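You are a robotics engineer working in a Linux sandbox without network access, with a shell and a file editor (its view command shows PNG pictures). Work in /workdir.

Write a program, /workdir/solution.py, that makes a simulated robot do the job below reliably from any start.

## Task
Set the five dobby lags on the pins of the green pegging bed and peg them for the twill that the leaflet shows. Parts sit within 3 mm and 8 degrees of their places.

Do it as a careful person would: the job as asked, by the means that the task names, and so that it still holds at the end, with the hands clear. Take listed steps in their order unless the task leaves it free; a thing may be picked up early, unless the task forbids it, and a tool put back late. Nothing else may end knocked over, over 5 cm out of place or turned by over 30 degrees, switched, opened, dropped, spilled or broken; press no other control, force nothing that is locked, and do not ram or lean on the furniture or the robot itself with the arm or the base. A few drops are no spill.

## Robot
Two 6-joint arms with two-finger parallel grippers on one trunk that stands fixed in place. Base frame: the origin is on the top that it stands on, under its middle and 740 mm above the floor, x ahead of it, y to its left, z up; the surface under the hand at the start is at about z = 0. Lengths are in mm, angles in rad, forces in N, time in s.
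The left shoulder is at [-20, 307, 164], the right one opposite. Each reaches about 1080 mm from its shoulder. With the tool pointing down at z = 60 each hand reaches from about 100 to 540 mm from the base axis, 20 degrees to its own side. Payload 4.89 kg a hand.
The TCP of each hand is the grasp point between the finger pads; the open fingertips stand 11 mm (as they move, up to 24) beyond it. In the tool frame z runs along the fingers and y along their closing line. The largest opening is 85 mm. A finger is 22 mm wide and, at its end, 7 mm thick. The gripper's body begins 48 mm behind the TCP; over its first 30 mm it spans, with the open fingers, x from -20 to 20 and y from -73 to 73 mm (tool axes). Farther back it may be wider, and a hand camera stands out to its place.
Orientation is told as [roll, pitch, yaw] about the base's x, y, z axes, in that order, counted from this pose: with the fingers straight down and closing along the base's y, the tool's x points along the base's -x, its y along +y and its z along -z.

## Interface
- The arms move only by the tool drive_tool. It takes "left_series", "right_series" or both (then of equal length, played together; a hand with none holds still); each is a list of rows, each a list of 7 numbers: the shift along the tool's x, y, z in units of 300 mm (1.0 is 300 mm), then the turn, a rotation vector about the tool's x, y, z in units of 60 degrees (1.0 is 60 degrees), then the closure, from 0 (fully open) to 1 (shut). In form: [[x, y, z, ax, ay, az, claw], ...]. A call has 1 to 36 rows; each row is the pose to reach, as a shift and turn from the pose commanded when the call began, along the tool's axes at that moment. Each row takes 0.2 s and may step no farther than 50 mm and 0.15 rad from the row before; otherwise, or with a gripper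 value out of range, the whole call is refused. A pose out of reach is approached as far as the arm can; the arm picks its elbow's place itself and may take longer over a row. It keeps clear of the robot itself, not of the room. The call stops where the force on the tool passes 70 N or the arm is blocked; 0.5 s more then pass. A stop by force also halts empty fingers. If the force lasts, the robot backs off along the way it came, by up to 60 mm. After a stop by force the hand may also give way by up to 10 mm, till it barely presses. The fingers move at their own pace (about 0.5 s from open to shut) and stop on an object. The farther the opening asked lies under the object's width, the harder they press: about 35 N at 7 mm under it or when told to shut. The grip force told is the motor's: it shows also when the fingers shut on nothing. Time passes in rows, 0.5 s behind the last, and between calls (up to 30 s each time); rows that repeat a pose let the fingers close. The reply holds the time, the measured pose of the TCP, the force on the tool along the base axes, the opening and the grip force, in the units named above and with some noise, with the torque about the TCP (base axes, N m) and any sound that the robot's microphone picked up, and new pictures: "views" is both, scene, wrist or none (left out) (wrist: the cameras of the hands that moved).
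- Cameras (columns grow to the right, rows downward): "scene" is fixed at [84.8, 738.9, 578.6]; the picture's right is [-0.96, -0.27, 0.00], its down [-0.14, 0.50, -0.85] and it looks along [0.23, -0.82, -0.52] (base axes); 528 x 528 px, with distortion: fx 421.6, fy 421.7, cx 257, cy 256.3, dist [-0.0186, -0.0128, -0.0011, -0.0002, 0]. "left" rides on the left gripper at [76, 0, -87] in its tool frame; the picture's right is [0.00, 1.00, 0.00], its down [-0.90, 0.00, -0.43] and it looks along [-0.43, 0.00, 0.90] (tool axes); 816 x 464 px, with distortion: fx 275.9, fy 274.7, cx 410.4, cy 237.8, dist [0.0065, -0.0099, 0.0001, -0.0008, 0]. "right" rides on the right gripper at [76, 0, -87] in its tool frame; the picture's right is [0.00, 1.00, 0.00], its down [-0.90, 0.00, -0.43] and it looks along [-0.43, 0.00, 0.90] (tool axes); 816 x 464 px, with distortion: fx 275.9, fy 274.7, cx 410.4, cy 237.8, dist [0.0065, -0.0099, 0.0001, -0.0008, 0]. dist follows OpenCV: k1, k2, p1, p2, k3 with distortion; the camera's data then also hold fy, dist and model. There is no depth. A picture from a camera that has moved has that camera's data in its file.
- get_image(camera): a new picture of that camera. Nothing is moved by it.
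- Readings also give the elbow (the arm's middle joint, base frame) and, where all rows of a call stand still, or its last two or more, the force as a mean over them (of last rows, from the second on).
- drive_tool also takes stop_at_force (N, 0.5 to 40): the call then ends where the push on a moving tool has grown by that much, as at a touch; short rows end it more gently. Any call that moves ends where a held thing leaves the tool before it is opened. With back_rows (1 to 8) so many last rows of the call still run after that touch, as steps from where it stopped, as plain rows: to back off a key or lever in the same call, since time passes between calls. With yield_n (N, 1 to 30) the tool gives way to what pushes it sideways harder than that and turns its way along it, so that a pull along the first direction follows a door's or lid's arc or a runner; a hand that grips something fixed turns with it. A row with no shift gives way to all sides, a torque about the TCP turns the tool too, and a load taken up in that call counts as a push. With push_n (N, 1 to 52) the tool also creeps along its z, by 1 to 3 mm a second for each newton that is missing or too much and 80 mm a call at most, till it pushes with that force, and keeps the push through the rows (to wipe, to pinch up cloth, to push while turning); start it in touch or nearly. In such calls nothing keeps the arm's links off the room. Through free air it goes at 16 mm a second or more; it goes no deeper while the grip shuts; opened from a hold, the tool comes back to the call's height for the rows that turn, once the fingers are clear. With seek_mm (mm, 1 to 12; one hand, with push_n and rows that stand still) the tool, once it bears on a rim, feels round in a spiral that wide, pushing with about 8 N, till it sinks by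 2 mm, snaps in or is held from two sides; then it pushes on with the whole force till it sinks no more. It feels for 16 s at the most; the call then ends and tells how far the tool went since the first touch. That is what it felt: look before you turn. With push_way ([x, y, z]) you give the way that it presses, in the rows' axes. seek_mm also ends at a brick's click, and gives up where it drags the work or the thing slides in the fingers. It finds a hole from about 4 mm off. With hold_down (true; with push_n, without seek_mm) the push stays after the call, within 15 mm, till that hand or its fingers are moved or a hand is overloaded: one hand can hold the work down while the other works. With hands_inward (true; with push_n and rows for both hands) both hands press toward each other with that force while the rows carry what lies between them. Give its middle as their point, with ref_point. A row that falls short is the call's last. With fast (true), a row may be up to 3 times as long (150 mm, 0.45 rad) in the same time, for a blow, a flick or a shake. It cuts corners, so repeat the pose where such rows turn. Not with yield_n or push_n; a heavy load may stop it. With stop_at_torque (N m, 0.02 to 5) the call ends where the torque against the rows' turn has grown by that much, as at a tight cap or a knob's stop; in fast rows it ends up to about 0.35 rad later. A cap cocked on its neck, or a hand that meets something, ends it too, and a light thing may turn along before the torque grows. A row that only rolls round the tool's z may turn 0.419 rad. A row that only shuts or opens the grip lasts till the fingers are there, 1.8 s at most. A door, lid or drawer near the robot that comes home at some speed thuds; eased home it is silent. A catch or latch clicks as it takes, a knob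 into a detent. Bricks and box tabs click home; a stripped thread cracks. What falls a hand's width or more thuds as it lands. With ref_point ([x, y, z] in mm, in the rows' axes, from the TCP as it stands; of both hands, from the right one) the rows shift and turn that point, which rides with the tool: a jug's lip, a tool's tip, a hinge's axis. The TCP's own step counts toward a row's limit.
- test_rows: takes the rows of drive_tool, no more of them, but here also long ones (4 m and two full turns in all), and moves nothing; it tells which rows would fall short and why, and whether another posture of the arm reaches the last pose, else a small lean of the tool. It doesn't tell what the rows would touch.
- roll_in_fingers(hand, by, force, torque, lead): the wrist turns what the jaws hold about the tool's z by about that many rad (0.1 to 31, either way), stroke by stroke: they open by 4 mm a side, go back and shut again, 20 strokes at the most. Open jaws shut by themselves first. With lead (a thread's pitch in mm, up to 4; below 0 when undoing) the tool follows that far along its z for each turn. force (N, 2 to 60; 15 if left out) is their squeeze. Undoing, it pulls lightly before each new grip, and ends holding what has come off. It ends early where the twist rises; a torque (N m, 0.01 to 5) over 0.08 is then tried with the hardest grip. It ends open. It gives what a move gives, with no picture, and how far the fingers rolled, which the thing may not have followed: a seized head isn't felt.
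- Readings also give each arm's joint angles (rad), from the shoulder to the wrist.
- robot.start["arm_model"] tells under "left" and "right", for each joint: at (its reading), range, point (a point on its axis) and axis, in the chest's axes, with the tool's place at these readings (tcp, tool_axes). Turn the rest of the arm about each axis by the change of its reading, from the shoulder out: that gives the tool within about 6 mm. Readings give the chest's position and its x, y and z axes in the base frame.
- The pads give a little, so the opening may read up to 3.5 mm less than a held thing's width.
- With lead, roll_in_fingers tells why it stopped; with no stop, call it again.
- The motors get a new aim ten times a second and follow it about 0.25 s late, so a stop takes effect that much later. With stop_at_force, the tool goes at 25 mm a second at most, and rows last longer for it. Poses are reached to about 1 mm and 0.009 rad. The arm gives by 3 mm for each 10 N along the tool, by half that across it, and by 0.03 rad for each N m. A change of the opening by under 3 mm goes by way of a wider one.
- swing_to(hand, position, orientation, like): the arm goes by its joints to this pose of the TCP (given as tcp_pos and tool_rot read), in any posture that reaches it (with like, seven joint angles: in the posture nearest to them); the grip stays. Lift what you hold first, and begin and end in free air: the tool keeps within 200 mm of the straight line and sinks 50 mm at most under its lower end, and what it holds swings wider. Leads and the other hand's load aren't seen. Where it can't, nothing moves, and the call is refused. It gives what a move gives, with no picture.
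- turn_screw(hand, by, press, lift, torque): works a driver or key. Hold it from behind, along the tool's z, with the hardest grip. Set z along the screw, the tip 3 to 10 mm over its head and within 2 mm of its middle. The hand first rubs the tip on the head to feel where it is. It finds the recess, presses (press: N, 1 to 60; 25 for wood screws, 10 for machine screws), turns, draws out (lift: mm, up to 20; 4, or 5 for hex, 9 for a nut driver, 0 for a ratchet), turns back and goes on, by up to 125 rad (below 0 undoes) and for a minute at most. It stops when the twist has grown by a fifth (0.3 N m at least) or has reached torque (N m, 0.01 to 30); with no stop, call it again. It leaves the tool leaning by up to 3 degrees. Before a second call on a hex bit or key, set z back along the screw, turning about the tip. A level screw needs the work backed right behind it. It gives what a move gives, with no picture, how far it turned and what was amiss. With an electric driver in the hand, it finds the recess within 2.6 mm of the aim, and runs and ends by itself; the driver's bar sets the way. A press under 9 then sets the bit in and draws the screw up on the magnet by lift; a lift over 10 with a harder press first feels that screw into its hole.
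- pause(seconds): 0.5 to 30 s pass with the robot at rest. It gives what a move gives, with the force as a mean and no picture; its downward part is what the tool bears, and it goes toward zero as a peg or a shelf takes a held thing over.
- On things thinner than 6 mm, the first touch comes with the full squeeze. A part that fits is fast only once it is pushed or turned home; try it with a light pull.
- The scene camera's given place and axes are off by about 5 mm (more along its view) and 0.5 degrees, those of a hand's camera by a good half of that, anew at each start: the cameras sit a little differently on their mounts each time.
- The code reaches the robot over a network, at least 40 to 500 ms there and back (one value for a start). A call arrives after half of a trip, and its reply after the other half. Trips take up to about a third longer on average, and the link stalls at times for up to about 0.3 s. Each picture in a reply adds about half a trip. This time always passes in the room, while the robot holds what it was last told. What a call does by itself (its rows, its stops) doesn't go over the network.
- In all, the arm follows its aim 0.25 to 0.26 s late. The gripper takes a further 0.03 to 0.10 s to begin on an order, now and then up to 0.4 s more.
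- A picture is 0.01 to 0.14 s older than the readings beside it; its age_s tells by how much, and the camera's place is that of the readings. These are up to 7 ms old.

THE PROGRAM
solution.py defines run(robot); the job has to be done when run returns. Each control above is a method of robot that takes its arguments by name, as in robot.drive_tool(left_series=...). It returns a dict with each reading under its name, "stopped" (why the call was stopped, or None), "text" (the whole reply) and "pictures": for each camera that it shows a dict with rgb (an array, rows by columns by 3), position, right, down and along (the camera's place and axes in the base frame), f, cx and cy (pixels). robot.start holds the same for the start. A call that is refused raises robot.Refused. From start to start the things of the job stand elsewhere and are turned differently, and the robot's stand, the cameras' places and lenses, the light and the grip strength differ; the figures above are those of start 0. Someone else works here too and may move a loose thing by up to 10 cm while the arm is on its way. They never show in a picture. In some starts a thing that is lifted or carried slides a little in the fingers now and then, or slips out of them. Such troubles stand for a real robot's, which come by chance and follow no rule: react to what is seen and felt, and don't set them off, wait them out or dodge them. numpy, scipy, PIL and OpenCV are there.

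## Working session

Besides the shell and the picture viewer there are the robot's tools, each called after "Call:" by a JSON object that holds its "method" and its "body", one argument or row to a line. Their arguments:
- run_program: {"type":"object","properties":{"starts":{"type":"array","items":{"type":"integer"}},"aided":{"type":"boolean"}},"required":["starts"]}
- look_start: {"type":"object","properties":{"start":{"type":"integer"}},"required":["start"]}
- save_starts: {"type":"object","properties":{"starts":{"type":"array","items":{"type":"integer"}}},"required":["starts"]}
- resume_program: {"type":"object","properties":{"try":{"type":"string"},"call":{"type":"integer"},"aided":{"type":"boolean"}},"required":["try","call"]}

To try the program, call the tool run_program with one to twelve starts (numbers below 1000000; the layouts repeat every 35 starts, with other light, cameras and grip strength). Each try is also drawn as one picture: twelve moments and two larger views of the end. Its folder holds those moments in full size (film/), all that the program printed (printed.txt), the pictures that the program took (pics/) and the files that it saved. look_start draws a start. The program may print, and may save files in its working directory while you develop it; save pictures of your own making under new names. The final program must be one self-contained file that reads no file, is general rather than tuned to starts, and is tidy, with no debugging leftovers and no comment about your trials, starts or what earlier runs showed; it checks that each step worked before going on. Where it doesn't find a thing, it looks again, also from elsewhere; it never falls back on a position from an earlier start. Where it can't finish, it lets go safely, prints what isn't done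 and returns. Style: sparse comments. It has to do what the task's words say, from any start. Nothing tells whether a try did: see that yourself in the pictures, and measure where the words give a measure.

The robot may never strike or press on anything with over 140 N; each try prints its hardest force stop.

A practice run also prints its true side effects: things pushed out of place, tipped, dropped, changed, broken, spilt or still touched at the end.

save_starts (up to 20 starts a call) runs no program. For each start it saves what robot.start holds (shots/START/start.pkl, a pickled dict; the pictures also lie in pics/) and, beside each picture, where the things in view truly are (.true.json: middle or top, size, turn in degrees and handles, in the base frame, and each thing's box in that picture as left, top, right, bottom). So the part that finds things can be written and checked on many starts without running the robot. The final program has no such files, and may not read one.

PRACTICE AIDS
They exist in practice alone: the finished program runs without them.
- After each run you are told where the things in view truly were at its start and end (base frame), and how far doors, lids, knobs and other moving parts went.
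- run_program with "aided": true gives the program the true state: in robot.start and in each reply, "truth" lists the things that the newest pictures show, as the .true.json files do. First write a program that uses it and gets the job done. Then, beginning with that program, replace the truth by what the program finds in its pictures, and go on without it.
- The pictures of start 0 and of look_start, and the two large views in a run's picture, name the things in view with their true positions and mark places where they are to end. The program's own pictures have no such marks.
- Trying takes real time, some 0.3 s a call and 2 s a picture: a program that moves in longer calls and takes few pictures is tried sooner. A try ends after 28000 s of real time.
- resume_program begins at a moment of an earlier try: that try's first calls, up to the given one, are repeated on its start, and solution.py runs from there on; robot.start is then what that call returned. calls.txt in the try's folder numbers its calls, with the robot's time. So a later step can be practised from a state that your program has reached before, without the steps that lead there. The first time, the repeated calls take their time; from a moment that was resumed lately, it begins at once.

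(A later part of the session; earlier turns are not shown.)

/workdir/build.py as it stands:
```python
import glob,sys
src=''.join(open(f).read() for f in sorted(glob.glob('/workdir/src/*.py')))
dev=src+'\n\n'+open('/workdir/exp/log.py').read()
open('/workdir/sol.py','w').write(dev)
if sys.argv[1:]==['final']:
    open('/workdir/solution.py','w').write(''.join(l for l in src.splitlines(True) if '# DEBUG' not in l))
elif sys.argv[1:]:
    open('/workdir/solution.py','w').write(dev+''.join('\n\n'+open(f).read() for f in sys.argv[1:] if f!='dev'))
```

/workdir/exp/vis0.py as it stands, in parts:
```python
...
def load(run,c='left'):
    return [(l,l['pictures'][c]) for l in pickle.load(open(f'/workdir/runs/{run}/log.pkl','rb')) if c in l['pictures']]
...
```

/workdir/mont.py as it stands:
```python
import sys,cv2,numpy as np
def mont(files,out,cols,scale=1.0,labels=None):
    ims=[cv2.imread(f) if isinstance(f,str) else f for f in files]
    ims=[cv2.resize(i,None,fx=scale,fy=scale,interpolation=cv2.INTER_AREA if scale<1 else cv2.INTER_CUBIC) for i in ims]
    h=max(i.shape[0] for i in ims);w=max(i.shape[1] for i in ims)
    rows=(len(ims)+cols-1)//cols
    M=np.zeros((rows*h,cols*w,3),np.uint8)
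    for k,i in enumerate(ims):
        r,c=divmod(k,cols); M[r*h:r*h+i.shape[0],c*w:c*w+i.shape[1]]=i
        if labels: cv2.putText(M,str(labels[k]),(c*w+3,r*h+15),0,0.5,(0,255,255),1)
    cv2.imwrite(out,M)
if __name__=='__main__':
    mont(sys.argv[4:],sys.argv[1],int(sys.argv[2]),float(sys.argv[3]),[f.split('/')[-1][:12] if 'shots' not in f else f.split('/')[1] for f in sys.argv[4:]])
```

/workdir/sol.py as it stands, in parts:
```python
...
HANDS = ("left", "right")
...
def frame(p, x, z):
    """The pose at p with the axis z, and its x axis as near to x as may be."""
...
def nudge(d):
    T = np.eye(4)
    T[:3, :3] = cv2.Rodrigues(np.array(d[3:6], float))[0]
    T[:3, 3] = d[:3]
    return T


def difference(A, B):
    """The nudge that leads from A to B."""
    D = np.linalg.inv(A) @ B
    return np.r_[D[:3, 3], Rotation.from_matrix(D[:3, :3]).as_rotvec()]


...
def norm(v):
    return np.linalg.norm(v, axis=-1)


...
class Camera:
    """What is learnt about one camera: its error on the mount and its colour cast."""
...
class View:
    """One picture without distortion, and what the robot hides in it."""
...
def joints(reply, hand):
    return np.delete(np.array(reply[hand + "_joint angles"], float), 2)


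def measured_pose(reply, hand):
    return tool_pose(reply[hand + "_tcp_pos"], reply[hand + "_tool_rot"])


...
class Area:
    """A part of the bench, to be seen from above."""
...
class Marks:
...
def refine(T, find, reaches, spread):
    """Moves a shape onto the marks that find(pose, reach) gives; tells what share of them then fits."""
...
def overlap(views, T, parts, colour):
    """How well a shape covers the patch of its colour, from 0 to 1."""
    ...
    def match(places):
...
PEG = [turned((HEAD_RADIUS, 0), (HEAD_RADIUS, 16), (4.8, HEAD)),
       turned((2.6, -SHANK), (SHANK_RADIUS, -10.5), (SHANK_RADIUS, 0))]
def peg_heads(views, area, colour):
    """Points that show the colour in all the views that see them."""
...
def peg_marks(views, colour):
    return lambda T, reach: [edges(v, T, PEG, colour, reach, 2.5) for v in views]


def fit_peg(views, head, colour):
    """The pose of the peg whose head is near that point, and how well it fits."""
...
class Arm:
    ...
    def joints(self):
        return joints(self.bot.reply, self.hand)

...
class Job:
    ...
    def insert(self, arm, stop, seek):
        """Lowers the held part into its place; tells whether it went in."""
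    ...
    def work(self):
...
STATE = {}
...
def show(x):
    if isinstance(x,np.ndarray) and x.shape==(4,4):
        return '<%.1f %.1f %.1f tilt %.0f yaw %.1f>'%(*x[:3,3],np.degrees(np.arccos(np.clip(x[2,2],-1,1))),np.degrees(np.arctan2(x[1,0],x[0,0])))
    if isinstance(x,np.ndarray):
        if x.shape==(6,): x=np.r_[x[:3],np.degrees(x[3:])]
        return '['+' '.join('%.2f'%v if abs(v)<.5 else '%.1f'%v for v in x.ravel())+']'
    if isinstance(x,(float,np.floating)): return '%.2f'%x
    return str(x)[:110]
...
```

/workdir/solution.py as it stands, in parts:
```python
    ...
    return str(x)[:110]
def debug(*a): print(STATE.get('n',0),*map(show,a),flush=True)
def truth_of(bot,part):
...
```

```bash
cd /workdir && cat > rp.py <<'EOF'
"""Replays a run's log through the current code, as long as the calls agree."""
import pickle,sys,cv2,numpy as np,glob
sys.path.insert(0,'/workdir')
import sol
from sol import *
from mont import mont
def log(run):
    f=open(f'{run}/log.pkl','rb'); out=[]
    while True:
        try: out.append(pickle.load(f))
        except EOFError: return out
def path(r,s): return f'/workdir/runs/{r:03d}_start{s}'
def withpics(run,n,rep):
    rep=dict(rep); rep['pictures']={k:dict(p,rgb=np.ascontiguousarray(cv2.imread(f'{run}/pics/{n:03d}_{k}.png')[...,::-1])) for k,p in rep.get('pictures',{}).items()}
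    return rep
class End(BaseException): pass
class Replay:
    class Refused(Exception): pass
    def __init__(s,run,until=10**9,strict=True):
        s.run=run; s.L=log(run); s.n=0; s.until=until; s.start=withpics(run,0,s.L[0][2]); s.strict=strict
    def __getattr__(s,name):
        def call(**kw):
            if s.n+1>min(s.until,len(s.L)-1): raise End('end at %d'%s.n)
            n,k,rep=s.L[s.n+1]
            same=n==name and k.keys()==kw.keys() and all(np.shape(k[a])==np.shape(kw[a]) and np.allclose(k[a],kw[a],atol=2e-3) for a in k if 'series' in a)
            if not same and s.strict: raise End('diverged at %d'%(s.n+1))
            s.n+=1; sol.STATE['m']=s.n
            if 'refused' in rep: raise s.Refused(rep['refused'])
            return withpics(s.run,s.n,rep)
        return call
def bgr(v): return np.ascontiguousarray(np.clip(v,0,255).astype(np.uint8)[...,::-1])
def fits(run):
    f=open(f'{run}/fits.pkl','rb'); out=[]
    while True:
        try: out.append(pickle.load(f))
        except EOFError: return out
def cameras(run):
    c={}
    for h,(e,cast) in fits(run)[0][3].items():
        c[h]=Camera(); c[h].error=e; c[h].cast=cast
    return c
def view_of(run,L,n,cams):
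    rep=withpics(run,n,L[n][2]); h=list(rep['pictures'])[0]; return View(h,rep,cams[h])
EOF
sed -i "s/def debug(\*a): print(STATE.get('n',0)/def debug(*a): print(STATE.get('n',STATE.get('m',0))/" exp/log.py && python3 build.py && cat > tmp/r1.py <<'EOF'
import sys; sys.path.insert(0,'/workdir')
from rp import *
r=Replay(path(12,int(sys.argv[1])),int(sys.argv[2]))
job=Job(r)
try: job.work()
except End as e: print(e)
EOF
time python3 tmp/r1.py 1 120 | tail -8; sed -n 110,120p runs/012_start1/calls.txt | cut -c1-200
```

```text
110 287.2 s drive_tool
111 292.1 s drive_tool
112 293.6 s drive_tool
113 300.1 s drive_tool
114 304.9 s drive_tool
115 309.8 s drive_tool
116 311.4 s drive_tool
117 312.1 s drive_tool
118 317.3 s drive_tool
119 320.9 s drive_tool
120 325.7 s drive_tool[ WARN:0@5.025] global loadsave.cpp:275 findDecoder imread_('/workdir/runs/012_start1/pics/002_right.png'): can't open/read file: check file path/integrity
Traceback (most recent call last):
  File "/workdir/tmp/r1.py", line 5, in <module>
    try: job.work()
         ~~~~~~~~^^
  File "/workdir/sol.py", line 1885, in work
    self.eyes.get_bearings()
    ~~~~~~~~~~~~~~~~~~~~~~^^
  File "/workdir/sol.py", line 1649, in get_bearings
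    views = self.survey(shift)
  File "/workdir/sol.py", line 1618, in survey
    views += self.first_of(arm, np.array([
             ~~~~~~~~~~~~~^^^^^^^^^^^^^^^^
  File "/workdir/sol.py", line 1568, in first_of
    return [arm.travel(goal, look=True)]
            ~~~~~~~~~~^^^^^^^^^^^^^^^^^
  File "/workdir/sol.py", line 1276, in travel
    view = None if rows is None else self.drive(rows, look=look)
                                     ~~~~~~~~~~^^^^^^^^^^^^^^^^^
  File "/workdir/sol.py", line 1292, in drive
    self.bot.reply = self.bot.robot.drive_tool(**{self.hand + "_series": rows}, **options)
                     ~~~~~~~~~~~~~~~~~~~~~~~~~^^^^^^^^^^^^^^^^^^^^^^^^^^^^^^^^^^^^^^^^^^^^
  File "/workdir/rp.py", line 29, in call
    return withpics(s.run,s.n,rep)
  File "/workdir/rp.py", line 14, in withpics
    rep=dict(rep); rep['pictures']={k:dict(p,rgb=np.ascontiguousarray(cv2.imread(f'{run}/pics/{n:03d}_{k}.png')[...,::-1])) for k,p in rep.get('pictures',{}).items()}
                                                                      ~~~~~~~~~~~~~~~~~~~~~~~~~~~~~~~~~~~~~~~~~^^^^^^^^^^
TypeError: 'NoneType' object is not subscriptable

real	0m6.184s
user	0m3.799s
sys	0m1.127s
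```

```bash
cd /workdir && ls runs/012_start1/pics | wc -l; ls runs/012_start1/pics | head -30; du -sh runs/012_start1 runs/011_start0; ls runs/011_start0/pics | wc -l; python3 - <<'EOF'
import sys; sys.path.insert(0,'/workdir')
from rp import *
L=log(path(12,1))
print([n for n,(a,b,r) in enumerate(L) if r.get('pictures')][:60], sum(1 for a,b,r in L if r.get('pictures')))
EOF
```

```text
350
000_left.json
000_left.png
000_right.json
000_right.png
000_scene.json
000_scene.png
001_right.json
001_right.png
003_right.json
003_right.png
004_right.json
004_right.png
007_right.json
007_right.png
009_left.json
009_left.png
011_left.json
011_left.png
012_left.json
012_left.png
013_left.json
013_left.png
018_left.json
018_left.png
019_left.json
019_left.png
020_left.json
020_left.png
022_left.json
022_left.png
78M	runs/012_start1
112M	runs/011_start0
498
[0, 1, 2, 3, 5, 7, 8, 9, 10, 13, 14, 15, 16, 17, 20, 26, 29, 30, 31, 32, 33, 36, 38, 39, 42, 45, 46, 47, 48, 49, 53, 54, 60, 61, 62, 63, 69, 70, 76, 77, 78, 79, 83, 85, 92, 95, 96, 98, 102, 103, 108, 111, 112, 115, 120, 121, 123, 124, 129, 133] 173
```

```bash
cd /workdir && python3 - <<'EOF'
import re
s=open('rp.py').read()
s=s.replace('''def log(run):
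    f=open(f'{run}/log.pkl','rb'); out=[]
    while True:
        try: out.append(pickle.load(f))
        except EOFError: return out
''','''FILES={}
def log(run):
    f=open(f'{run}/log.pkl','rb'); out=[]
    while True:
        try: out.append(pickle.load(f))
        except EOFError: break
    for c in ('left','right','scene'):
        for n,p in zip([n for n,e in enumerate(out) if c in e[2].get('pictures',{})],sorted(glob.glob(f'{run}/pics/*_{c}.png'),key=lambda p:int(p.split('/')[-1].split('_')[0]))): FILES[run,n,c]=p
    return out
''').replace("cv2.imread(f'{run}/pics/{n:03d}_{k}.png')","cv2.imread(FILES[run,n,k])")
open('rp.py','w').write(s)
EOF
time python3 tmp/r1.py 1 120 | tail -8
```

```text
103   bed 0.92 [0.31 0.18 0.00 0.00 0.00 -0.03]
104   near [-0.46 0.43 -0.34 -0.11 -0.22 -0.03]
105   in lag 2 2.20 [-0.8 -0.7 -0.7] [0.20 0.40 1.6] None
108   check lag 2 0.91 0.92 [-0.24 0.21 0.25 0.00 0.01] TRUE [0.00 1.0 0.00] tilt 0
112 inspect wood <178.9 216.5 20.1 tilt 3 yaw 51.7> 0.92
112 take right 0.69 42 24 <178.5 215.9 33.9 tilt 177 yaw -128.3> lag 4
115 TROUBLE the right hand did not get to its goal None
end at 120
real	0m51.197s
user	0m49.507s
sys	0m2.310s
```

```bash
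cd /workdir && cat > tmp/r2.py <<'EOF'
import sys; sys.path.insert(0,'/workdir')
from rp import *
np.set_printoptions(precision=2,suppress=True,linewidth=200)
for s,ns in ((1,(113,114,115,197,198,293)),(2,(215,216)),(8,(124,))):
    L=log(path(12,s))
    for n in ns:
        name,kw,rep=L[n]; h=[k for k in kw if 'series' in k][0].split('_')[0]
        rows=np.array(kw[h+'_series']); P0=measured_pose(L[n-1][2],h); P1=measured_pose(rep,h)
        G=P0@nudge(np.r_[rows[-1,:3]*300,rows[-1,3:6]*np.pi/3])
        print(s,n,h,len(rows),'dt %.1f'%(rep['time']-L[n-1][2]['time']),'miss',show(difference(G,P1)),'q0',joints(L[n-1][2],h),'q',joints(rep,h),rep['stopped'], 'F',rep[h+'_contact_force'])
    print(L[ns[-1]][2]['text'][:200])
EOF
python3 tmp/r2.py
```

```text
1 113 right 23 dt 6.5 miss [0.7 -0.18 1.2 -0.37 0.08 -0.03] q0 [1.2  0.73 1.13 1.85 1.57 0.65] q [-0.68 -0.1   1.58  1.48  1.57 -0.29] None F [-0.2, -0.3, -0.3]
1 114 left 17 dt 4.8 miss [-1.5 1.0 2.2 0.14 -0.20 0.17] q0 [ 0.24 -0.09  1.57  1.48  1.57 -0.29] q [-1.51 -0.09  1.58  1.49  1.57 -0.29] None F [0.1, -0.2, 0.5]
1 115 right 22 dt 4.9 miss [2.2 -1.9 0.7 0.05 -0.21 -0.07] q0 [-0.67 -0.1   1.58  1.48  1.57 -0.29] q [1.18 0.48 1.7  2.23 1.59 0.28] None F [-0.6, -0.8, 0.7]
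1 197 right 9 dt 4.5 miss [-3.0 1.3 -0.6 0.10 -0.09 -0.19] q0 [-0.17 -0.3   2.56  2.14  1.85 -1.2 ] q [ 0.04 -0.09  1.57  1.48  1.57 -0.29] None F [0.1, 0.1, 0.6]
1 198 left 36 dt 7.9 miss [2.2 0.6 2.3 -0.24 -0.11 0.09] q0 [-1.51 -0.1   1.59  1.49  1.57 -0.29] q [0.93 0.21 1.64 1.89 1.56 0.52] None F [-0.9, -1.3, 0.4]
1 293 right 3 dt 3.1 miss [3.0 3.8 -1.8 0.19 -0.02 0.02] q0 [-0.02  0.12  2.14  2.25  1.57 -0.54] q [ 0.08  0.01  2.28  2.3   1.57 -0.44] None F [-0.3, 0.1, -0.3]
time: 665.4
left_tcp_pos: [496.2, 597.0, 379.9]
left_tool_rot: [-0.003, 0.003, 0.382]
left_contact_force: [0.5, 1.3, 0.1]
left_wrist_torque: [0.0, 0.01, 0.04]
left_opening: 17.8
left_gripper_force: 0.
2 215 right 10 dt 4.4 miss [-1.4 0.5 0.9 0.37 0.20 0.6] q0 [-0.33 -0.79  2.68  1.9   1.57 -0.86] q [ 0.5  -0.3   1.47  1.17  1.58 -0.37] None F [0.3, 0.6, -0.5]
2 216 left 34 dt 7.3 miss [1.0 -1.0 -0.01 -0.16 0.16 0.07] q0 [-0.67 -0.1   1.58  1.49  1.57 -0.29] q [ 1.2   0.7   1.3   2.    1.58 -0.37] None F [0.4, 0.2, 0.1]
time: 485.1
left_tcp_pos: [200.3, -307.6, 80.1]
left_tool_rot: [0.005, 0.007, -1.574]
left_contact_force: [0.4, 0.2, 0.1]
left_wrist_torque: [0.02, 0.0, 0.03]
left_opening: 30.9
left_gripper_force: 0.
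8 124 left 5 dt 2.0 miss [-2.7 1.1 3.5 0.11 -0.11 0.25] q0 [ 0.79  0.31  1.87  2.17  1.57 -1.3 ] q [ 0.46  0.18  2.04  2.23  1.57 -1.32] None F [-0.4, 0.4, 0.0]
time: 295.8
left_tcp_pos: [437.9, 83.2, 100.8]
left_tool_rot: [-0.002, -0.002, -1.782]
left_contact_force: [-0.4, 0.4, 0.0]
left_wrist_torque: [0.0, 0.03, 0.02]
left_opening: 12.8
left_gripper_force: 
```

```bash
cd /workdir && cat > tmp/r3.py <<'EOF'
import sys; sys.path.insert(0,'/workdir')
from rp import *
np.set_printoptions(precision=2,suppress=True,linewidth=200)
# integrate commanded pose exactly, reset on stops
for s,lo,hi in ((1,284,300),(8,115,128),(1,108,122)):
    L=log(path(12,s)); C={h:measured_pose(L[0][2],h) for h in HANDS}
    for n in range(1,hi):
        name,kw,rep=L[n]
        if name!='drive_tool': continue
        h=[k for k in kw if 'series' in k][0].split('_')[0]
        rows=np.array(kw[h+'_series']); P1=measured_pose(rep,h)
        C[h]=C[h]@nudge(np.r_[rows[-1,:3]*300,rows[-1,3:6]*np.pi/3])
        d=difference(C[h],P1); w=(P1-C[h])[:3,3]
        if n>=lo: print(s,n,h,len(rows),'move %.0f'%(norm(rows[-1,:3])*300),'world',w,'ang',np.degrees(d[3:]),[k for k in kw if 'series' not in k],(rep['stopped'] or '')[:300], rep[h+'_contact_force'])
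        if rep['stopped']: C[h]=P1
    print()
print(L[115][2]['text'])
EOF
python3 tmp/r3.py
```

```text
1 284 right 6 move 213 world [-0.68 -1.51  0.59] ang [0.21 0.63 0.25] ['views']  [-0.2, -0.6, 0.9]
1 285 right 6 move 26 world [-1.28 -0.5   0.81] ang [0.07 0.32 0.33] ['stop_at_force']  [-0.2, 0.4, 0.2]
1 286 right 1 move 1 world [-1.2  -0.66  1.13] ang [0.07 0.19 0.3 ] []  [-0.2, -0.1, 0.0]
1 287 right 7 move 19 world [-0.93 -0.55  3.2 ] ang [0.07 0.15 0.29] ['stop_at_force'] stopped in row 7 (right hand): the force on the tool changed by as much as was asked; the commanded pose now lies on the row's line, as far along as the tool got [-0.2, -0.3, 0.2]
1 288 right 1 move 0 world [-0. -0.  0.] ang [ 0.  0. -0.] []  [0.7, 0.1, -0.6]
1 289 right 1 move 0 world [0.1 0.1 0. ] ang [ 0.17  0.46 -0.  ] []  [-0.3, 0.4, -0.1]
1 290 right 4 move 24 world [-0.06 -0.23 -0.36] ang [ 0.17  0.46 -0.  ] ['views']  [-0.3, 0.4, 0.1]
1 291 right 6 move 201 world [ 2.01 -1.92 -1.19] ang [0.01 0.3  0.23] ['views']  [-0.9, 0.2, -1.1]
1 292 right 4 move 129 world [ 3.35 -1.31  1.43] ang [0.26 0.1  0.15] ['views']  [0.6, -0.1, -0.2]
1 293 right 3 move 76 world [-1.06  0.62  2.95] ang [0.46 0.07 0.17] ['views']  [-0.3, 0.1, -0.3]
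1 294 left 1 move 0 world [-4.19  0.78  3.27] ang [ 0.13 -0.24 -0.11] []  [0.8, -0.3, -0.5]
1 295 right 1 move 0 world [-0.66  0.52  2.95] ang [0.4  0.07 0.17] []  [-0.5, 0.2, 0.2]
1 296 right 5 move 164 world [-1.06 -1.54  2.66] ang [0.33 0.07 0.32] ['views']  [-0.4, -1.0, 0.8]
1 297 right 5 move 161 world [-1.46  1.06 -0.64] ang [0.42 0.07 0.35] ['views']  [0.5, 0.0, -0.7]
1 298 right 6 move 140 world [-1.47 -1.37 -0.44] ang [0.11 0.14 0.18] ['views']  [0.5, 0.2, 0.3]
1 299 right 4 move 130 world [-1.44  0.13  1.41] ang [-0.06  0.14 -0.01] ['views']  [-0.1, 0.3, 0.4]

8 115 left 1 move 0 world [ 0.37 -0.12  0.41] ang [-0.21 -0.17  0.07] []  [0.5, -0.8, 0.3]
8 116 left 5 move 41 world [ 0.06 -0.2   1.16] ang [-0.21 -0.17  0.07] ['views']  [0.3, -0.1, 0.2]
8 117 left 6 move 142 world [0.66 0.53 1.16] ang [0.03 0.17 0.23] ['views']  [-1.0, 0.2, 0.4]
8 118 left 4 move 130 world [-1.45  0.9   1.48] ang [-0.17  0.04  0.25] ['views']  [0.0, 0.1, 0.2]
8 119 left 6 move 77 world [ 0.56 -0.11  0.44] ang [-0.07  0.04 -0.04] ['views']  [-0.3, -0.6, -0.2]
8 120 left 1 move 1 world [ 0.25 -0.5   0.53] ang [-0.07  0.04 -0.19] []  [0.5, -0.4, -0.3]
8 121 left 9 move 35 world [-0.73 -0.52  1.4 ] ang [-0.07  0.04 -0.23] ['stop_at_force']  [0.3, 0.6, 0.2]
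8 122 left 1 move 0 world [-0.83 -0.52  1.4 ] ang [-0.07  0.04 -0.23] []  [-0.2, 0.3, 0.8]
8 123 left 6 move 54 world [-0.31 -0.02  1.23] ang [-0.07  0.04 -0.23] ['views']  [-0.4, -0.4, -0.4]
8 124 left 5 move 175 world [-0.34 -2.53 -2.16] ang [ 0.03 -0.1   0.02] ['views']  [-0.4, 0.4, 0.0]
8 125 left 1 move 3 world [-1.04 -1.92 -0.99] ang [ 0.03 -0.21  0.02] []  [-0.4, -0.2, -0.2]
8 126 left 9 move 331 world [0.11 0.83 0.97] ang [0.06 0.05 0.1 ] ['views']  [-0.2, -0.1, 0.3]
8 127 left 26 move 102 world [ 0.56 -0.7  45.97] ang [0.06 0.05 0.1 ] ['stop_at_force'] stopped in row 16 (left hand): the force on the tool changed by as much as was asked; the commanded pose now lies on the row's line, as far along as the tool got [-0.1, -0.2, -0.1]

1 108 left 5 move 39 world [ 0.82 -0.05 -0.38] ang [-0.08 -0.15  0.05] ['views']  [0.0, -0.5, 0.2]
1 109 left 16 move 344 world [ 1.65 -0.75 -0.81] ang [ 0.13 -0.09  0.11] []  [-1.4, -0.5, 0.5]
1 110 left 6 move 129 world [ 2.77 -2.42 -0.31] ang [-0.11  0.22  0.29] []  [-0.7, 0.9, 0.1]
1 111 right 22 move 903 world [ 1.67 -2.17 -0.32] ang [ 0.02  0.08 -0.01] ['views']  [0.8, 0.7, -1.0]
1 112 right 4 move 110 world [ 0.13 -1.25  0.43] ang [ 0.04  0.13 -0.01] ['views']  [-0.6, -0.1, 0.1]
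1 113 right 23 move 1005 world [-0.08 -0.68  0.48] ang [-0.25  0.13 -0.04] []  [-0.2, -0.3, -0.3]
1 114 left 17 move 721 world [ 4.59  0.18 -0.25] ang [-0.08 -0.24  0.35] []  [0.1, -0.2, 0.5]
1 115 right 22 move 919 world [-0.61 -3.83 -0.82] ang [ 0.05 -0.16 -0.11] ['views']  [-0.6, -0.8, 0.7]
1 116 left 1 move 0 world [ 4.49  0.18 -0.25] ang [-0.08 -0.24  0.35] []  [0.7, -0.4, -0.1]
1 117 right 1 move 3 world [-0.02 -3.24 -0.22] ang [-0.07 -0.28 -0.11] []  [-0.2, 0.2, 0.5]
1 118 right 21 move 918 world [ 1.27 -1.68  0.1 ] ang [ 0.   -0.08  0.18] []  [0.1, -0.4, 0.7]
1 119 left 15 move 659 world [ 2.45 -3.15 -0.82] ang [-0.29  0.64  0.58] []  [1.5, -0.2, -0.4]
1 120 right 21 move 861 world [ 1.78 -2.97  0.32] ang [0.15 0.24 0.16] ['views']  [-1.1, -0.3, -0.8]
1 121 right 5 move 161 world [ 1.81 -1.88 -1.32] ang [ 0.01  0.04 -0.2 ] ['views']  [1.0, -0.2, -0.6]

time: 309.8
left_tcp_pos: [221.2, 862.7, 379.7]
left_tool_rot: [-0.001, -0.005, 1.218]
left_contact_force: [0.4, 0.2, 0.9]
left_wrist_torque: [-0.02, 0.01, 0.01]
left_opening: 29.1
left_gripper_force: 0.1
left_joint angles: [-1.511, -0.094, 0.0, 1.58, 1.489, 1.567, -0.293]
left_elbow: [64.2, 379.9, 585.0]
right_tcp_pos: [177.8, 212.9, 82.6]
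right_tool_rot: [-0.002, -0.054, 0.904]
right_contact_force: [-0.6, -0.8, 0.7]
right_wrist_torque: [0.02, -0.02, -0.01]
right_opening: 42.0
right_gripper_force: 0.0
right_joint angles: [1.183, 0.476, 0.0, 1.696, 2.225, 1.588, 0.279]
right_elbow: [127.5, -237.9, 538.2]
right joints allow a turn about the tool's z of: [2.793, -3.316]
chest position: [0.1, 0.2, 164.1]
chest axes: [[1.0, 0.0001, 0.0], [-0.0001, 1.0, 0.0], [0.0, 0.0, 1.0]]
head pan, tilt: [-0.175, 1.094]
```

```bash
cd /workdir && grep -A12 "^123" runs/012_start8/printed.txt | cut -c1-160; python3 - <<'EOF'
import sys; sys.path.insert(0,'/workdir')
from rp import *
run=path(12,8); L=log(run)
for n in range(123,134):
    r=L[n][2]; print(n,r['left_tcp_pos'],r['left_tool_rot'],r['left_opening'],r['left_contact_force'],list(r.get('pictures',{})),[l for l in r['text'].split('\n') if 'sound' in l or 'heard' in l], np.round(np.array(L[n][1].get('left_series',[[0]*7]))[-1,:3]*300,1))
mont([FILES[run,n,'left'] for n in (126,130) if (run,n,'left') in FILES]+[FILES[run,n,'left'] for n in range(131,135) if (run,n,'left') in FILES][:2],'tmp/m.png',2,0.8)
EOF
```

```text
123   load 12.80 0.41 0.41 [-0.12 -0.10 0.02] TRUE [0.04 0.17 -0.27] tilt 0
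124 TROUBLE the left hand did not get to its goal None
125 aside <397.0 412.1 45.9 tilt 146 yaw 60.0>
136 inspect blue <385.6 -148.3 22.0 tilt 0 yaw 0.0> 0.90
136 take right 0.84 30.50 12.50 <385.6 -148.3 49.8 tilt 180 yaw -165.0> the blue peg in hole 5 of lag 4
137   hover 0.89 [-0.24 -0.13 0.03]
139   down -0.43 [-0.40 -0.40 0.10] [0.7 0.8 0.43 0.00 0.00 0.10]
140   shut 13.00 [-0.40 -0.40 0.6]
141   load 13.00 0.65 0.67 [-0.26 -0.18 0.02] TRUE [-29.4 -90.7 -52.5] tilt 0
142   load 13.00 0.45 0.45 [-0.02 0.08 0.02] TRUE [75.0 -68.9 -61.7] tilt 0
142   bed 0.94 [-0.10 -0.01 0.00 0.00 0.00 -0.11]
144   near [-0.09 0.02 0.07 -0.00 0.29 0.16]
145   in the blue peg in hole 5 of lag 4 0.51 [1.1 -0.04 -0.07] [0.20 -1.0 4.3] None
123 [351.4, -66.7, 104.4] [0.0, 0.0, -2.091] 12.8 [-0.4, -0.4, -0.4] ['left'] [] [ -0.    0.  -53.7]
124 [437.9, 83.2, 100.8] [-0.002, -0.002, -1.782] 12.8 [-0.4, 0.4, 0.0] ['left'] [] [ 1.753e+02 -1.400e+00  1.000e-01]
125 [437.2, 83.8, 105.3] [-0.002, -0.004, -1.782] 12.8 [-0.4, -0.2, -0.2] [] [] [-0.   0.  -3.3]
126 [397.5, 415.3, 101.7] [0.0, -0.597, -2.096] 12.8 [-0.2, -0.1, 0.3] ['left'] [] [ 312.9 -108.7    5.6]
127 [397.9, 413.7, 45.0] [0.0, -0.597, -2.096] 12.8 [-0.1, -0.2, -0.1] [] [] [57.2  0.  84.1]
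128 [398.1, 413.9, 45.2] [0.0, -0.597, -2.096] 12.8 [-1.5, -0.7, -0.2] [] [] [-0.  0. -0.]
129 [398.1, 413.9, 45.2] [0.0, -0.597, -2.096] 21.1 [0.8, 0.8, -0.3] [] [] [0. 0. 0.]
130 [397.6, 414.3, 85.4] [0.0, -0.595, -2.096] 21.1 [-0.1, 0.4, 0.0] ['left'] [] [-22.7  -0.  -33.4]
131 [397.6, 414.3, 85.4] [0.0, -0.597, -2.096] 21.1 [-0.1, 0.9, -0.2] [] [] [-0.  0. -0.]
132 [397.6, 414.3, 85.4] [0.0, -0.597, -2.096] 21.1 [-0.4, -0.2, 0.5] [] [] [0 0 0]
133 [315.3, 430.6, 225.8] [0.004, -0.003, -2.091] 21.1 [-1.0, -0.5, -0.4] ['left'] [] [-102.9  -80.5  -98.9]
```

```bash
cd /workdir && python3 - <<'EOF'
import sys; sys.path.insert(0,'/workdir')
from rp import *
ims=[]
run=path(12,1); L=log(run); ims.append(FILES[run,360,'right'])
run=path(12,3); L=log(run); ims.append(FILES[run,313,'left'])
run=path(12,5); L=log(run); ims+= [FILES[run,n,'right'] for n in (296,297,298,302)]
for n in (296,297,298,302):
    print(n,[(t['name'],t['centre'],t['tilt'],t['yaw']) for t in L[n][2].get('truth',[]) if 'red' in t['name']], L[n][2]['right_tcp_pos'])
print(L[303][2]['text'][:50],[l for l in L[303][2]['text'].split('\n') if 'right_op' in l or 'sound' in l or 'right_tcp' in l])
mont(ims,'tmp/m.png',2,0.9)
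EOF
```

```text
296 [('red dobby peg', [441.0, -1.0, 7.0], 90, -30.0), ('red dobby peg', [219.0, -222.0, 35.0], 0, -71.0)] [436.9, -72.8, 86.3]
297 [('red dobby peg', [441.0, -1.0, 7.0], 90, -30.0), ('red dobby peg', [219.0, -222.0, 35.0], 0, -71.0)] [502.5, 40.7, 86.1]
298 [('red dobby peg', [441.0, -1.0, 7.0], 90, -30.0), ('red dobby peg', [219.0, -222.0, 35.0], 0, -71.0)] [443.5, 6.9, 84.1]
302 [('red dobby peg', [440.0, -2.0, 75.0], 91, -16.0), ('red dobby peg', [219.0, -222.0, 35.0], 0, -71.0)] [442.8, 7.2, 98.2]
time: 717.7
left_tcp_pos: [497.1, 595.7, 380.0]
le ['right_tcp_pos: [402.9, -23.4, 98.4]', 'right_opening: 0.1']
```

View /workdir/tmp/m.png

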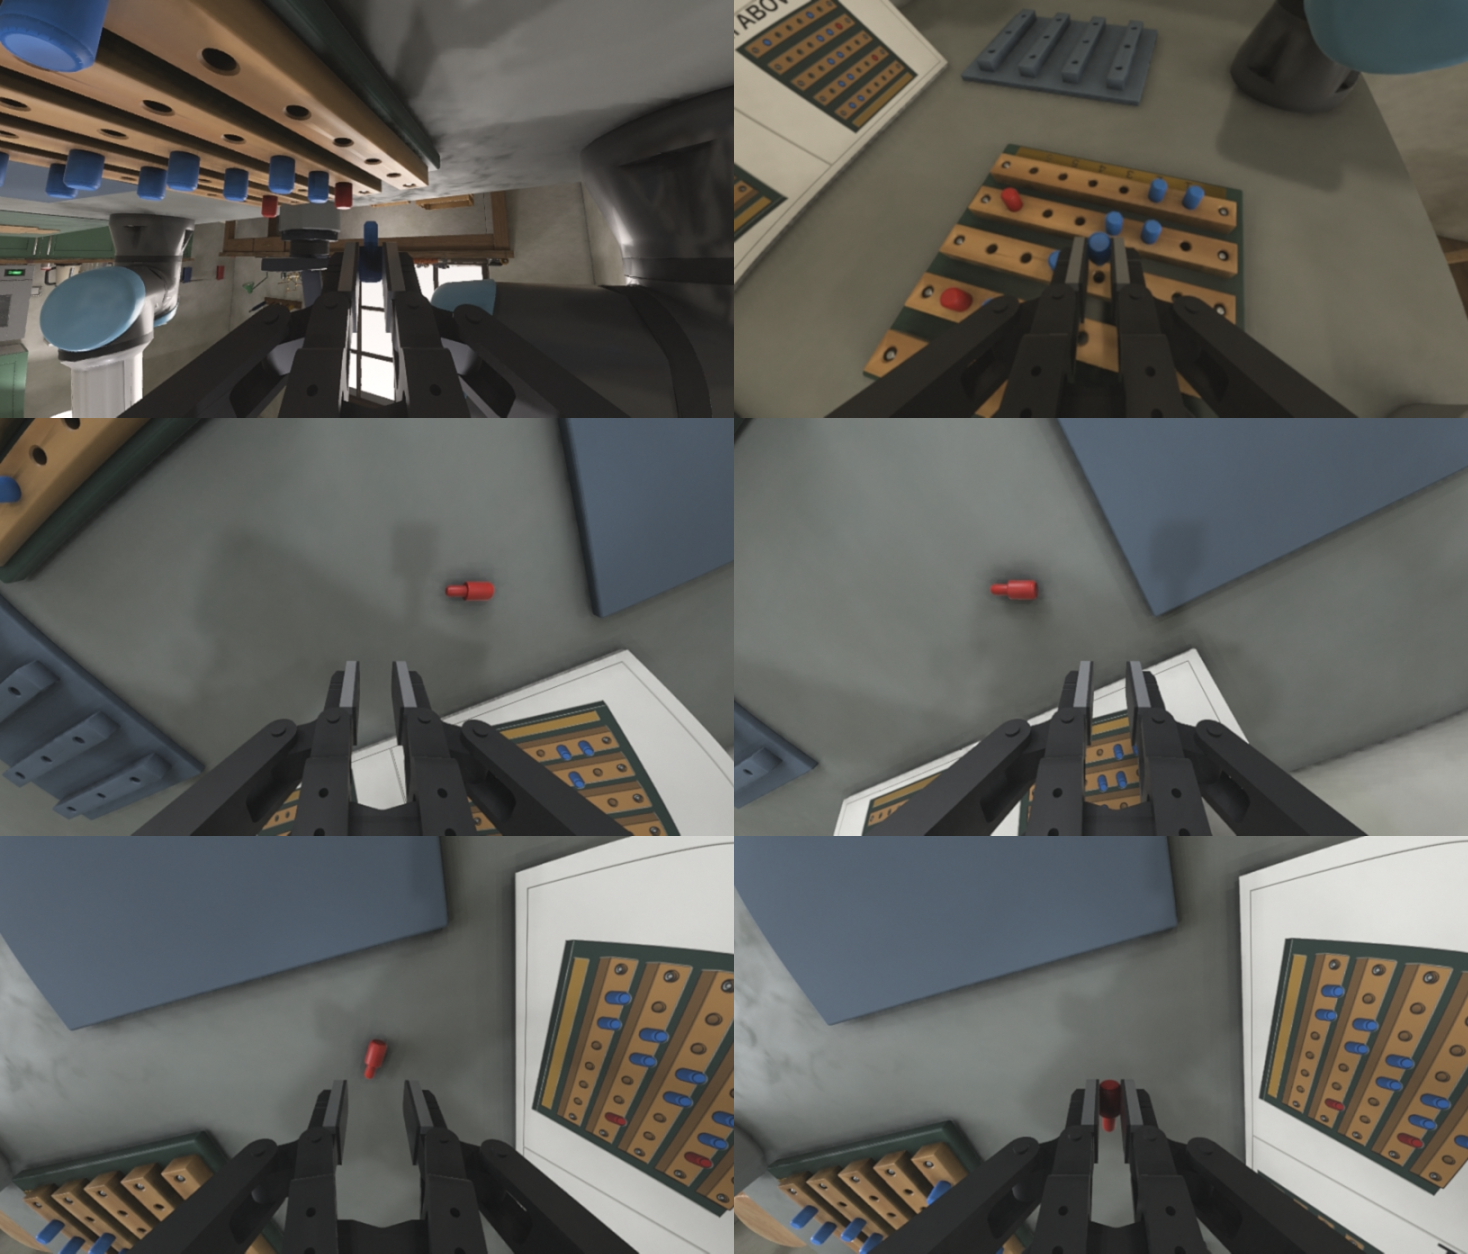

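```bash
cd /workdir && cat > tmp/r4.py <<'EOF'
import sys; sys.path.insert(0,'/workdir')
from rp import *
run=path(12,5); L=log(run); cams=cameras(run)
views=[view_of(run,L,n,cams) for n in (296,297)]
area=Area(None,(360,-80),(520,80))
for head in peg_heads(views,area,'red'):
    print('head',head)
    T,s=fit_peg(views,head,'red'); print(show(T),T[:3,2],s)
    for a in np.radians([-30,150,-15,165]):
        axis=np.array([np.cos(a),np.sin(a),0])
        T=refine(frame(head-8*axis,-Z,axis),peg_marks(views,'red'),(6,4,2,2),(5,5,5,.3,.3,0))[0]
        print('  ',show(T),T[:3,2],overlap(views,T,PEG,'red'))
EOF
python3 tmp/r4.py; cat runs/012_start*/printed.txt | grep hover | awk '{print $3}' | sort -n | tr '\n' ' '; echo; cat runs/012_start*/printed.txt | grep inspect | awk '{print $NF}' | sort -n | tr '\n' ' '
```

```text
head [436.710668     1.42792067  22.        ]
<440.1 -3.0 5.3 tilt 48 yaw 74.9> [0.1978704  0.71277328 0.67290531] 0.8037928342819214
   <424.5 7.1 23.7 tilt 79 yaw -26.0> [ 0.912554   -0.36561216  0.1832292 ] 0.29194725
   <441.2 -1.3 25.3 tilt 88 yaw 148.8> [-0.84292274  0.53675095  0.03714403] 0.32164273
   <429.1 0.3 26.0 tilt 121 yaw -177.7> [ 0.78690534  0.33065494 -0.52100605] 0.44458556
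   <449.4 -1.7 24.6 tilt 83 yaw 163.4> [-0.94350232  0.30954029  0.11827164] 0.32496884
head [443.97825948   9.37034644  14.        ]
<439.8 -2.8 6.5 tilt 90 yaw 0.0> [0.49979079 0.86614616 0.        ] 0.9242986440658569
   <434.1 13.4 8.5 tilt 94 yaw 152.5> [ 0.90439895 -0.42138972 -0.06703167] 0.36955208
   <455.5 1.4 9.3 tilt 98 yaw -31.7> [-0.82673479  0.54677915 -0.13244675] 0.40519708
   <435.1 12.4 4.5 tilt 73 yaw -18.9> [ 0.88011349 -0.37434072  0.29200904] 0.39069852
   <455.6 3.2 10.8 tilt 104 yaw -20.3> [-0.87291694  0.41967606 -0.24877305] 0.40113872
0.00 0.02 0.61 0.61 0.77 0.78 0.79 0.80 0.80 0.81 0.81 0.81 0.81 0.81 0.82 0.82 0.82 0.82 0.82 0.83 0.83 0.83 0.83 0.84 0.84 0.85 0.85 0.85 0.85 0.85 0.85 0.85 0.86 0.86 0.86 0.87 0.87 0.87 0.87 0.87 0.87 0.87 0.87 0.87 0.87 0.87 0.87 0.87 0.88 0.88 0.88 0.88 0.88 0.88 0.88 0.88 0.88 0.88 0.88 0.89 0.89 0.89 0.89 0.89 0.89 0.89 0.89 0.89 0.90 0.90 0.90 0.90 0.90 0.91 0.91 0.91 0.91 0.91 0.91 0.91 0.91 0.92 0.92 0.92 0.92 0.92 0.92 0.93 0.93 0.93 0.93 0.93 0.93 0.93 0.93 0.93 0.93 0.93 0.93 0.94 0.94 0.94 0.94 0.94 0.94 0.94 0.94 0.94 0.96 0.96 
0.80 0.80 0.81 0.82 0.82 0.83 0.83 0.83 0.85 0.85 0.85 0.85 0.86 0.86 0.86 0.86 0.86 0.86 0.86 0.87 0.87 0.87 0.87 0.87 0.87 0.87 0.87 0.87 0.87 0.87 0.87 0.88 0.88 0.88 0.88 0.88 0.88 0.88 0.88 0.88 0.88 0.88 0.88 0.88 0.88 0.88 0.88 0.89 0.89 0.89 0.89 0.89 0.89 0.89 0.89 0.89 0.89 0.89 0.89 0.89 0.89 0.89 0.90 0.90 0.90 0.90 0.90 0.90 0.90 0.90 0.90 0.90 0.90 0.90 0.90 0.90 0.90 0.90 0.90 0.90 0.90 0.90 0.90 0.90 0.90 0.91 0.91 0.91 0.91 0.91 0.91 0.91 0.91 0.91 0.91 0.91 0.91 0.91 0.92 0.92 0.92 0.92 0.92 0.92 0.92 0.92 0.93 0.93 0.93 0.93 0.93 0.93 0.93 0.94 
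```

```bash
cd /workdir && python3 - <<'EOF'
import re,glob,numpy as np
for f in sorted(glob.glob('runs/012_start*/printed.txt')):
    rows=[]
    for l in open(f):
        m=re.match(r'(\d+)\s+load (\S+) (\S+) (\S+) \[(.*?)\] TRUE \[(.*?)\] tilt (\S+)',l)
        if m:
            d=np.array(m[5].split(),float); t=np.array(m[6].split(),float)
            if np.linalg.norm(t)<20 and (np.linalg.norm(t)>1.8 or np.abs(d[:2]).max()>1.6 or abs(d[2])>0.08): print(f[9:16],l.rstrip())
EOF
```

```text
start1/ 70   load 24.10 0.83 0.84 [-0.14 -2.0 0.00] TRUE [-0.7 0.17 -1.7] tilt 0
start1/ 369   load 12.30 0.16 0.18 [0.6 -1.8 -0.03] TRUE [0.7 -0.49 -1.2] tilt 1
start1/ 372   load 12.30 0.15 0.18 [0.6 -1.8 -0.03] TRUE [1.0 0.09 -1.8] tilt 1
start1/ 375   load 12.30 0.55 0.62 [1.5 -1.8 -0.05] TRUE [0.44 -0.09 -1.5] tilt 88
start2/ 101   load 23.80 0.84 0.84 [-1.7 0.07 -0.00] TRUE [-0.00 0.29 1.0] tilt 3
start2/ 233   load 12.80 0.68 0.73 [-0.5 -0.9 -0.11] TRUE [0.01 0.41 0.13] tilt 0
start3/ 111   load 23.90 0.81 0.82 [-1.8 -0.9 0.00] TRUE [-0.21 -0.26 0.16] tilt 0
start3/ 313   load 13.00 0.58 0.69 [-1.9 -0.05 0.17] TRUE [-0.8 0.04 -0.47] tilt 1
start5/ 290   load 12.40 0.75 0.86 [-1.4 -0.29 0.15] TRUE [0.8 -0.40 -0.7] tilt 1
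```

```bash
cd /workdir && cat tmp/t15.py | head -30; cat tmp/t18.py; cat tmp/t23.py
```

```text
import sys,time; sys.path.insert(0,'.')
from data import *
cal=pickle.load(open('tmp/cal.pkl','rb'))
def each(sel=None):
    for run in gathered():
        if sel and int(run.split('start')[-1]) not in sel: continue
        d=D(run); L,B,C=cal[d.n]
        for h in HANDS: d.cams[h].error,d.cams[h].cast=C[h]
        d.L,d.B,d.A=L,B,bed_area(L); yield d
def lagerr(T,t):
    c=apply(T,[(0,0,-8)])[0]; return np.r_[c-t['centre'],(np.degrees(np.arctan2(T[1,0],T[0,0]))-t['yaw']+90)%180-90,np.degrees(np.arccos(T[2,2]))-t['tilt']].round(1)
if __name__=='__main__':
  for d in each():
    t=time.time(); lags=find_lags(d.survey,d.A,d.B,[]); t1=time.time()-t
    E=[min((lagerr(T,x) for T in lags),key=lambda e:norm(e[:2])) for x in d.lags]
    rack=find_rack(d.survey,d.A); t2=time.time()-t-t1
    b,r,sh=read_plan(d.leaf[0],d.L); sb=np.sort(b); sr=np.sort(r)
    print(d.n,'lags',len(lags),np.abs(E).max(0),'rack',None if rack is None else (rack[:2,3].round(1),round(np.degrees(np.arctan2(rack[1,0],rack[0,0])),1)),[(x['centre'][:2],x['yaw']) for x in d.rack],'wall',np.round(find_side_wall(d.survey,d.L),2),round(t1,1),round(t2,1))
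    print('    plan',sb[[-11,-10]].round(2),sr[[-3,-2]].round(2),np.round(sh,1),'close',[(lagerr(T,x),round(f,2)) for x,V in d.close if 'lag' in x['name'] for T,f in [fit_lag(V,min(lags,key=lambda T:norm(T[:2,3]-x['centre'][:2])))]])
import sys,time; sys.path.insert(0,'.'); sys.path.insert(0,'tmp')
from t15 import *
np.set_printoptions(suppress=True,linewidth=200)
def pegerr(T,t):
    c=apply(T,[(0,0,2.5)])[0]; return np.r_[c-t['centre'],np.degrees(np.arccos(np.clip(T[2,2],-1,1)))-t['tilt']].round(1)
if __name__=='__main__':
  for d in each([int(a) for a in sys.argv[1:]]):
    t=time.time(); lags=find_lags(d.survey,d.A,d.B,[]); t0=time.time()-t
    t=time.time(); pegs=find_pegs(d.survey,d.A); t1=time.time()-t
    E=np.array([min((pegerr(p.T,x) for p in pegs if p.colour in x['name']),key=lambda e:norm(e[:2])) for x in d.pegs])
    extra=[(p.colour,p.T[:3,3].round()) for p in pegs if min(norm(pegerr(p.T,x)[:3]) for x in d.pegs)>6]
    print(d.n,'lags',len(lags),round(t0,1),'pegs',len(pegs),len(d.pegs),round(t1,1),'bad',[(x['centre'],x['tilt'],e) for x,e in zip(d.pegs,E) if norm(e[:3])>3 or abs(e[3])>12],'extra',extra,'mean',np.median(E,0))
    out=[]
    for x,V in d.close:
        if 'peg' in x['name']:
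            t=time.time(); P=find_pegs(V,d.A.around(np.array(x['centre']),70))
            out.append((x['tilt'],min((pegerr(p.T,x) for p in P),key=lambda e:norm(e[:2])) if P else None,len(P),sum(norm(np.subtract(y['centre'],x['centre'])[:2])<70 for y in d.pegs),round(time.time()-t,1)))
    print('     ',out)
import sys,time,pickle; sys.path.insert(0,'.')
from sol import *
np.set_printoptions(suppress=True,linewidth=200)
B=pickle.load(open('tmp/bench.pkl','rb'))
def lean(T): return int(np.degrees(np.arccos(min(1,-T[2,2]))))*(1 if T[2,0]>=0 else -1)
for n,(b,L,wall,reply) in B.items():
    if sys.argv[1:] and str(n) not in sys.argv[1:]: continue
    class R: start=reply
    bot=Bot(R); bot.room=room_solids(L,wall); arms=list(bot.arms.values()); out=[]; t00=time.time()
    for part in sorted(b.loose,key=lambda p:(isinstance(p,Peg),p.T[2,2]<.9 and isinstance(p,Peg),-p.T[2,3])):
        for k in range(3):
            t=time.time(); g=choose_grasp(b,part,arms); name=f"{part.colour[0]}{part.T[:3,3].round().astype(int)}t{int(np.degrees(np.arccos(min(1,part.T[2,2]))))}"
            if g is None: out.append(name+' NONE'); break
            held=part.seen_from(g.T).gripped(); b.loose.remove(part)
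            if g.place:
                w=way_in(b,g.arm,held,b.open_places(part),b.solids()); w.place.filled=True
                if g.cost>2.5 or w.cost>2.5 or lean(g.T): out.append(f"{name} {g.arm.hand[0]} c{g.cost:.1f}+{w.cost:.1f} o{g.opening:.0f} lean{lean(g.T)}/{lean(w.T)} {time.time()-t:.1f}s")
                break
            g.arm.load=held; s=choose_spot(b,g.arm,g.width,arms); g.arm.load=None
            out.append(f"{name} ASIDE {g.arm.hand[0]} c{g.cost:.1f} w{g.width} o{g.opening:.0f} lean{lean(g.T)} {time.time()-t:.1f}s")
            part=held.at(s.T@held.T).at_rest(); b.loose.append(part)
    print(n,f'{time.time()-t00:.0f}s'); print('   '+'\n   '.join(out))
```

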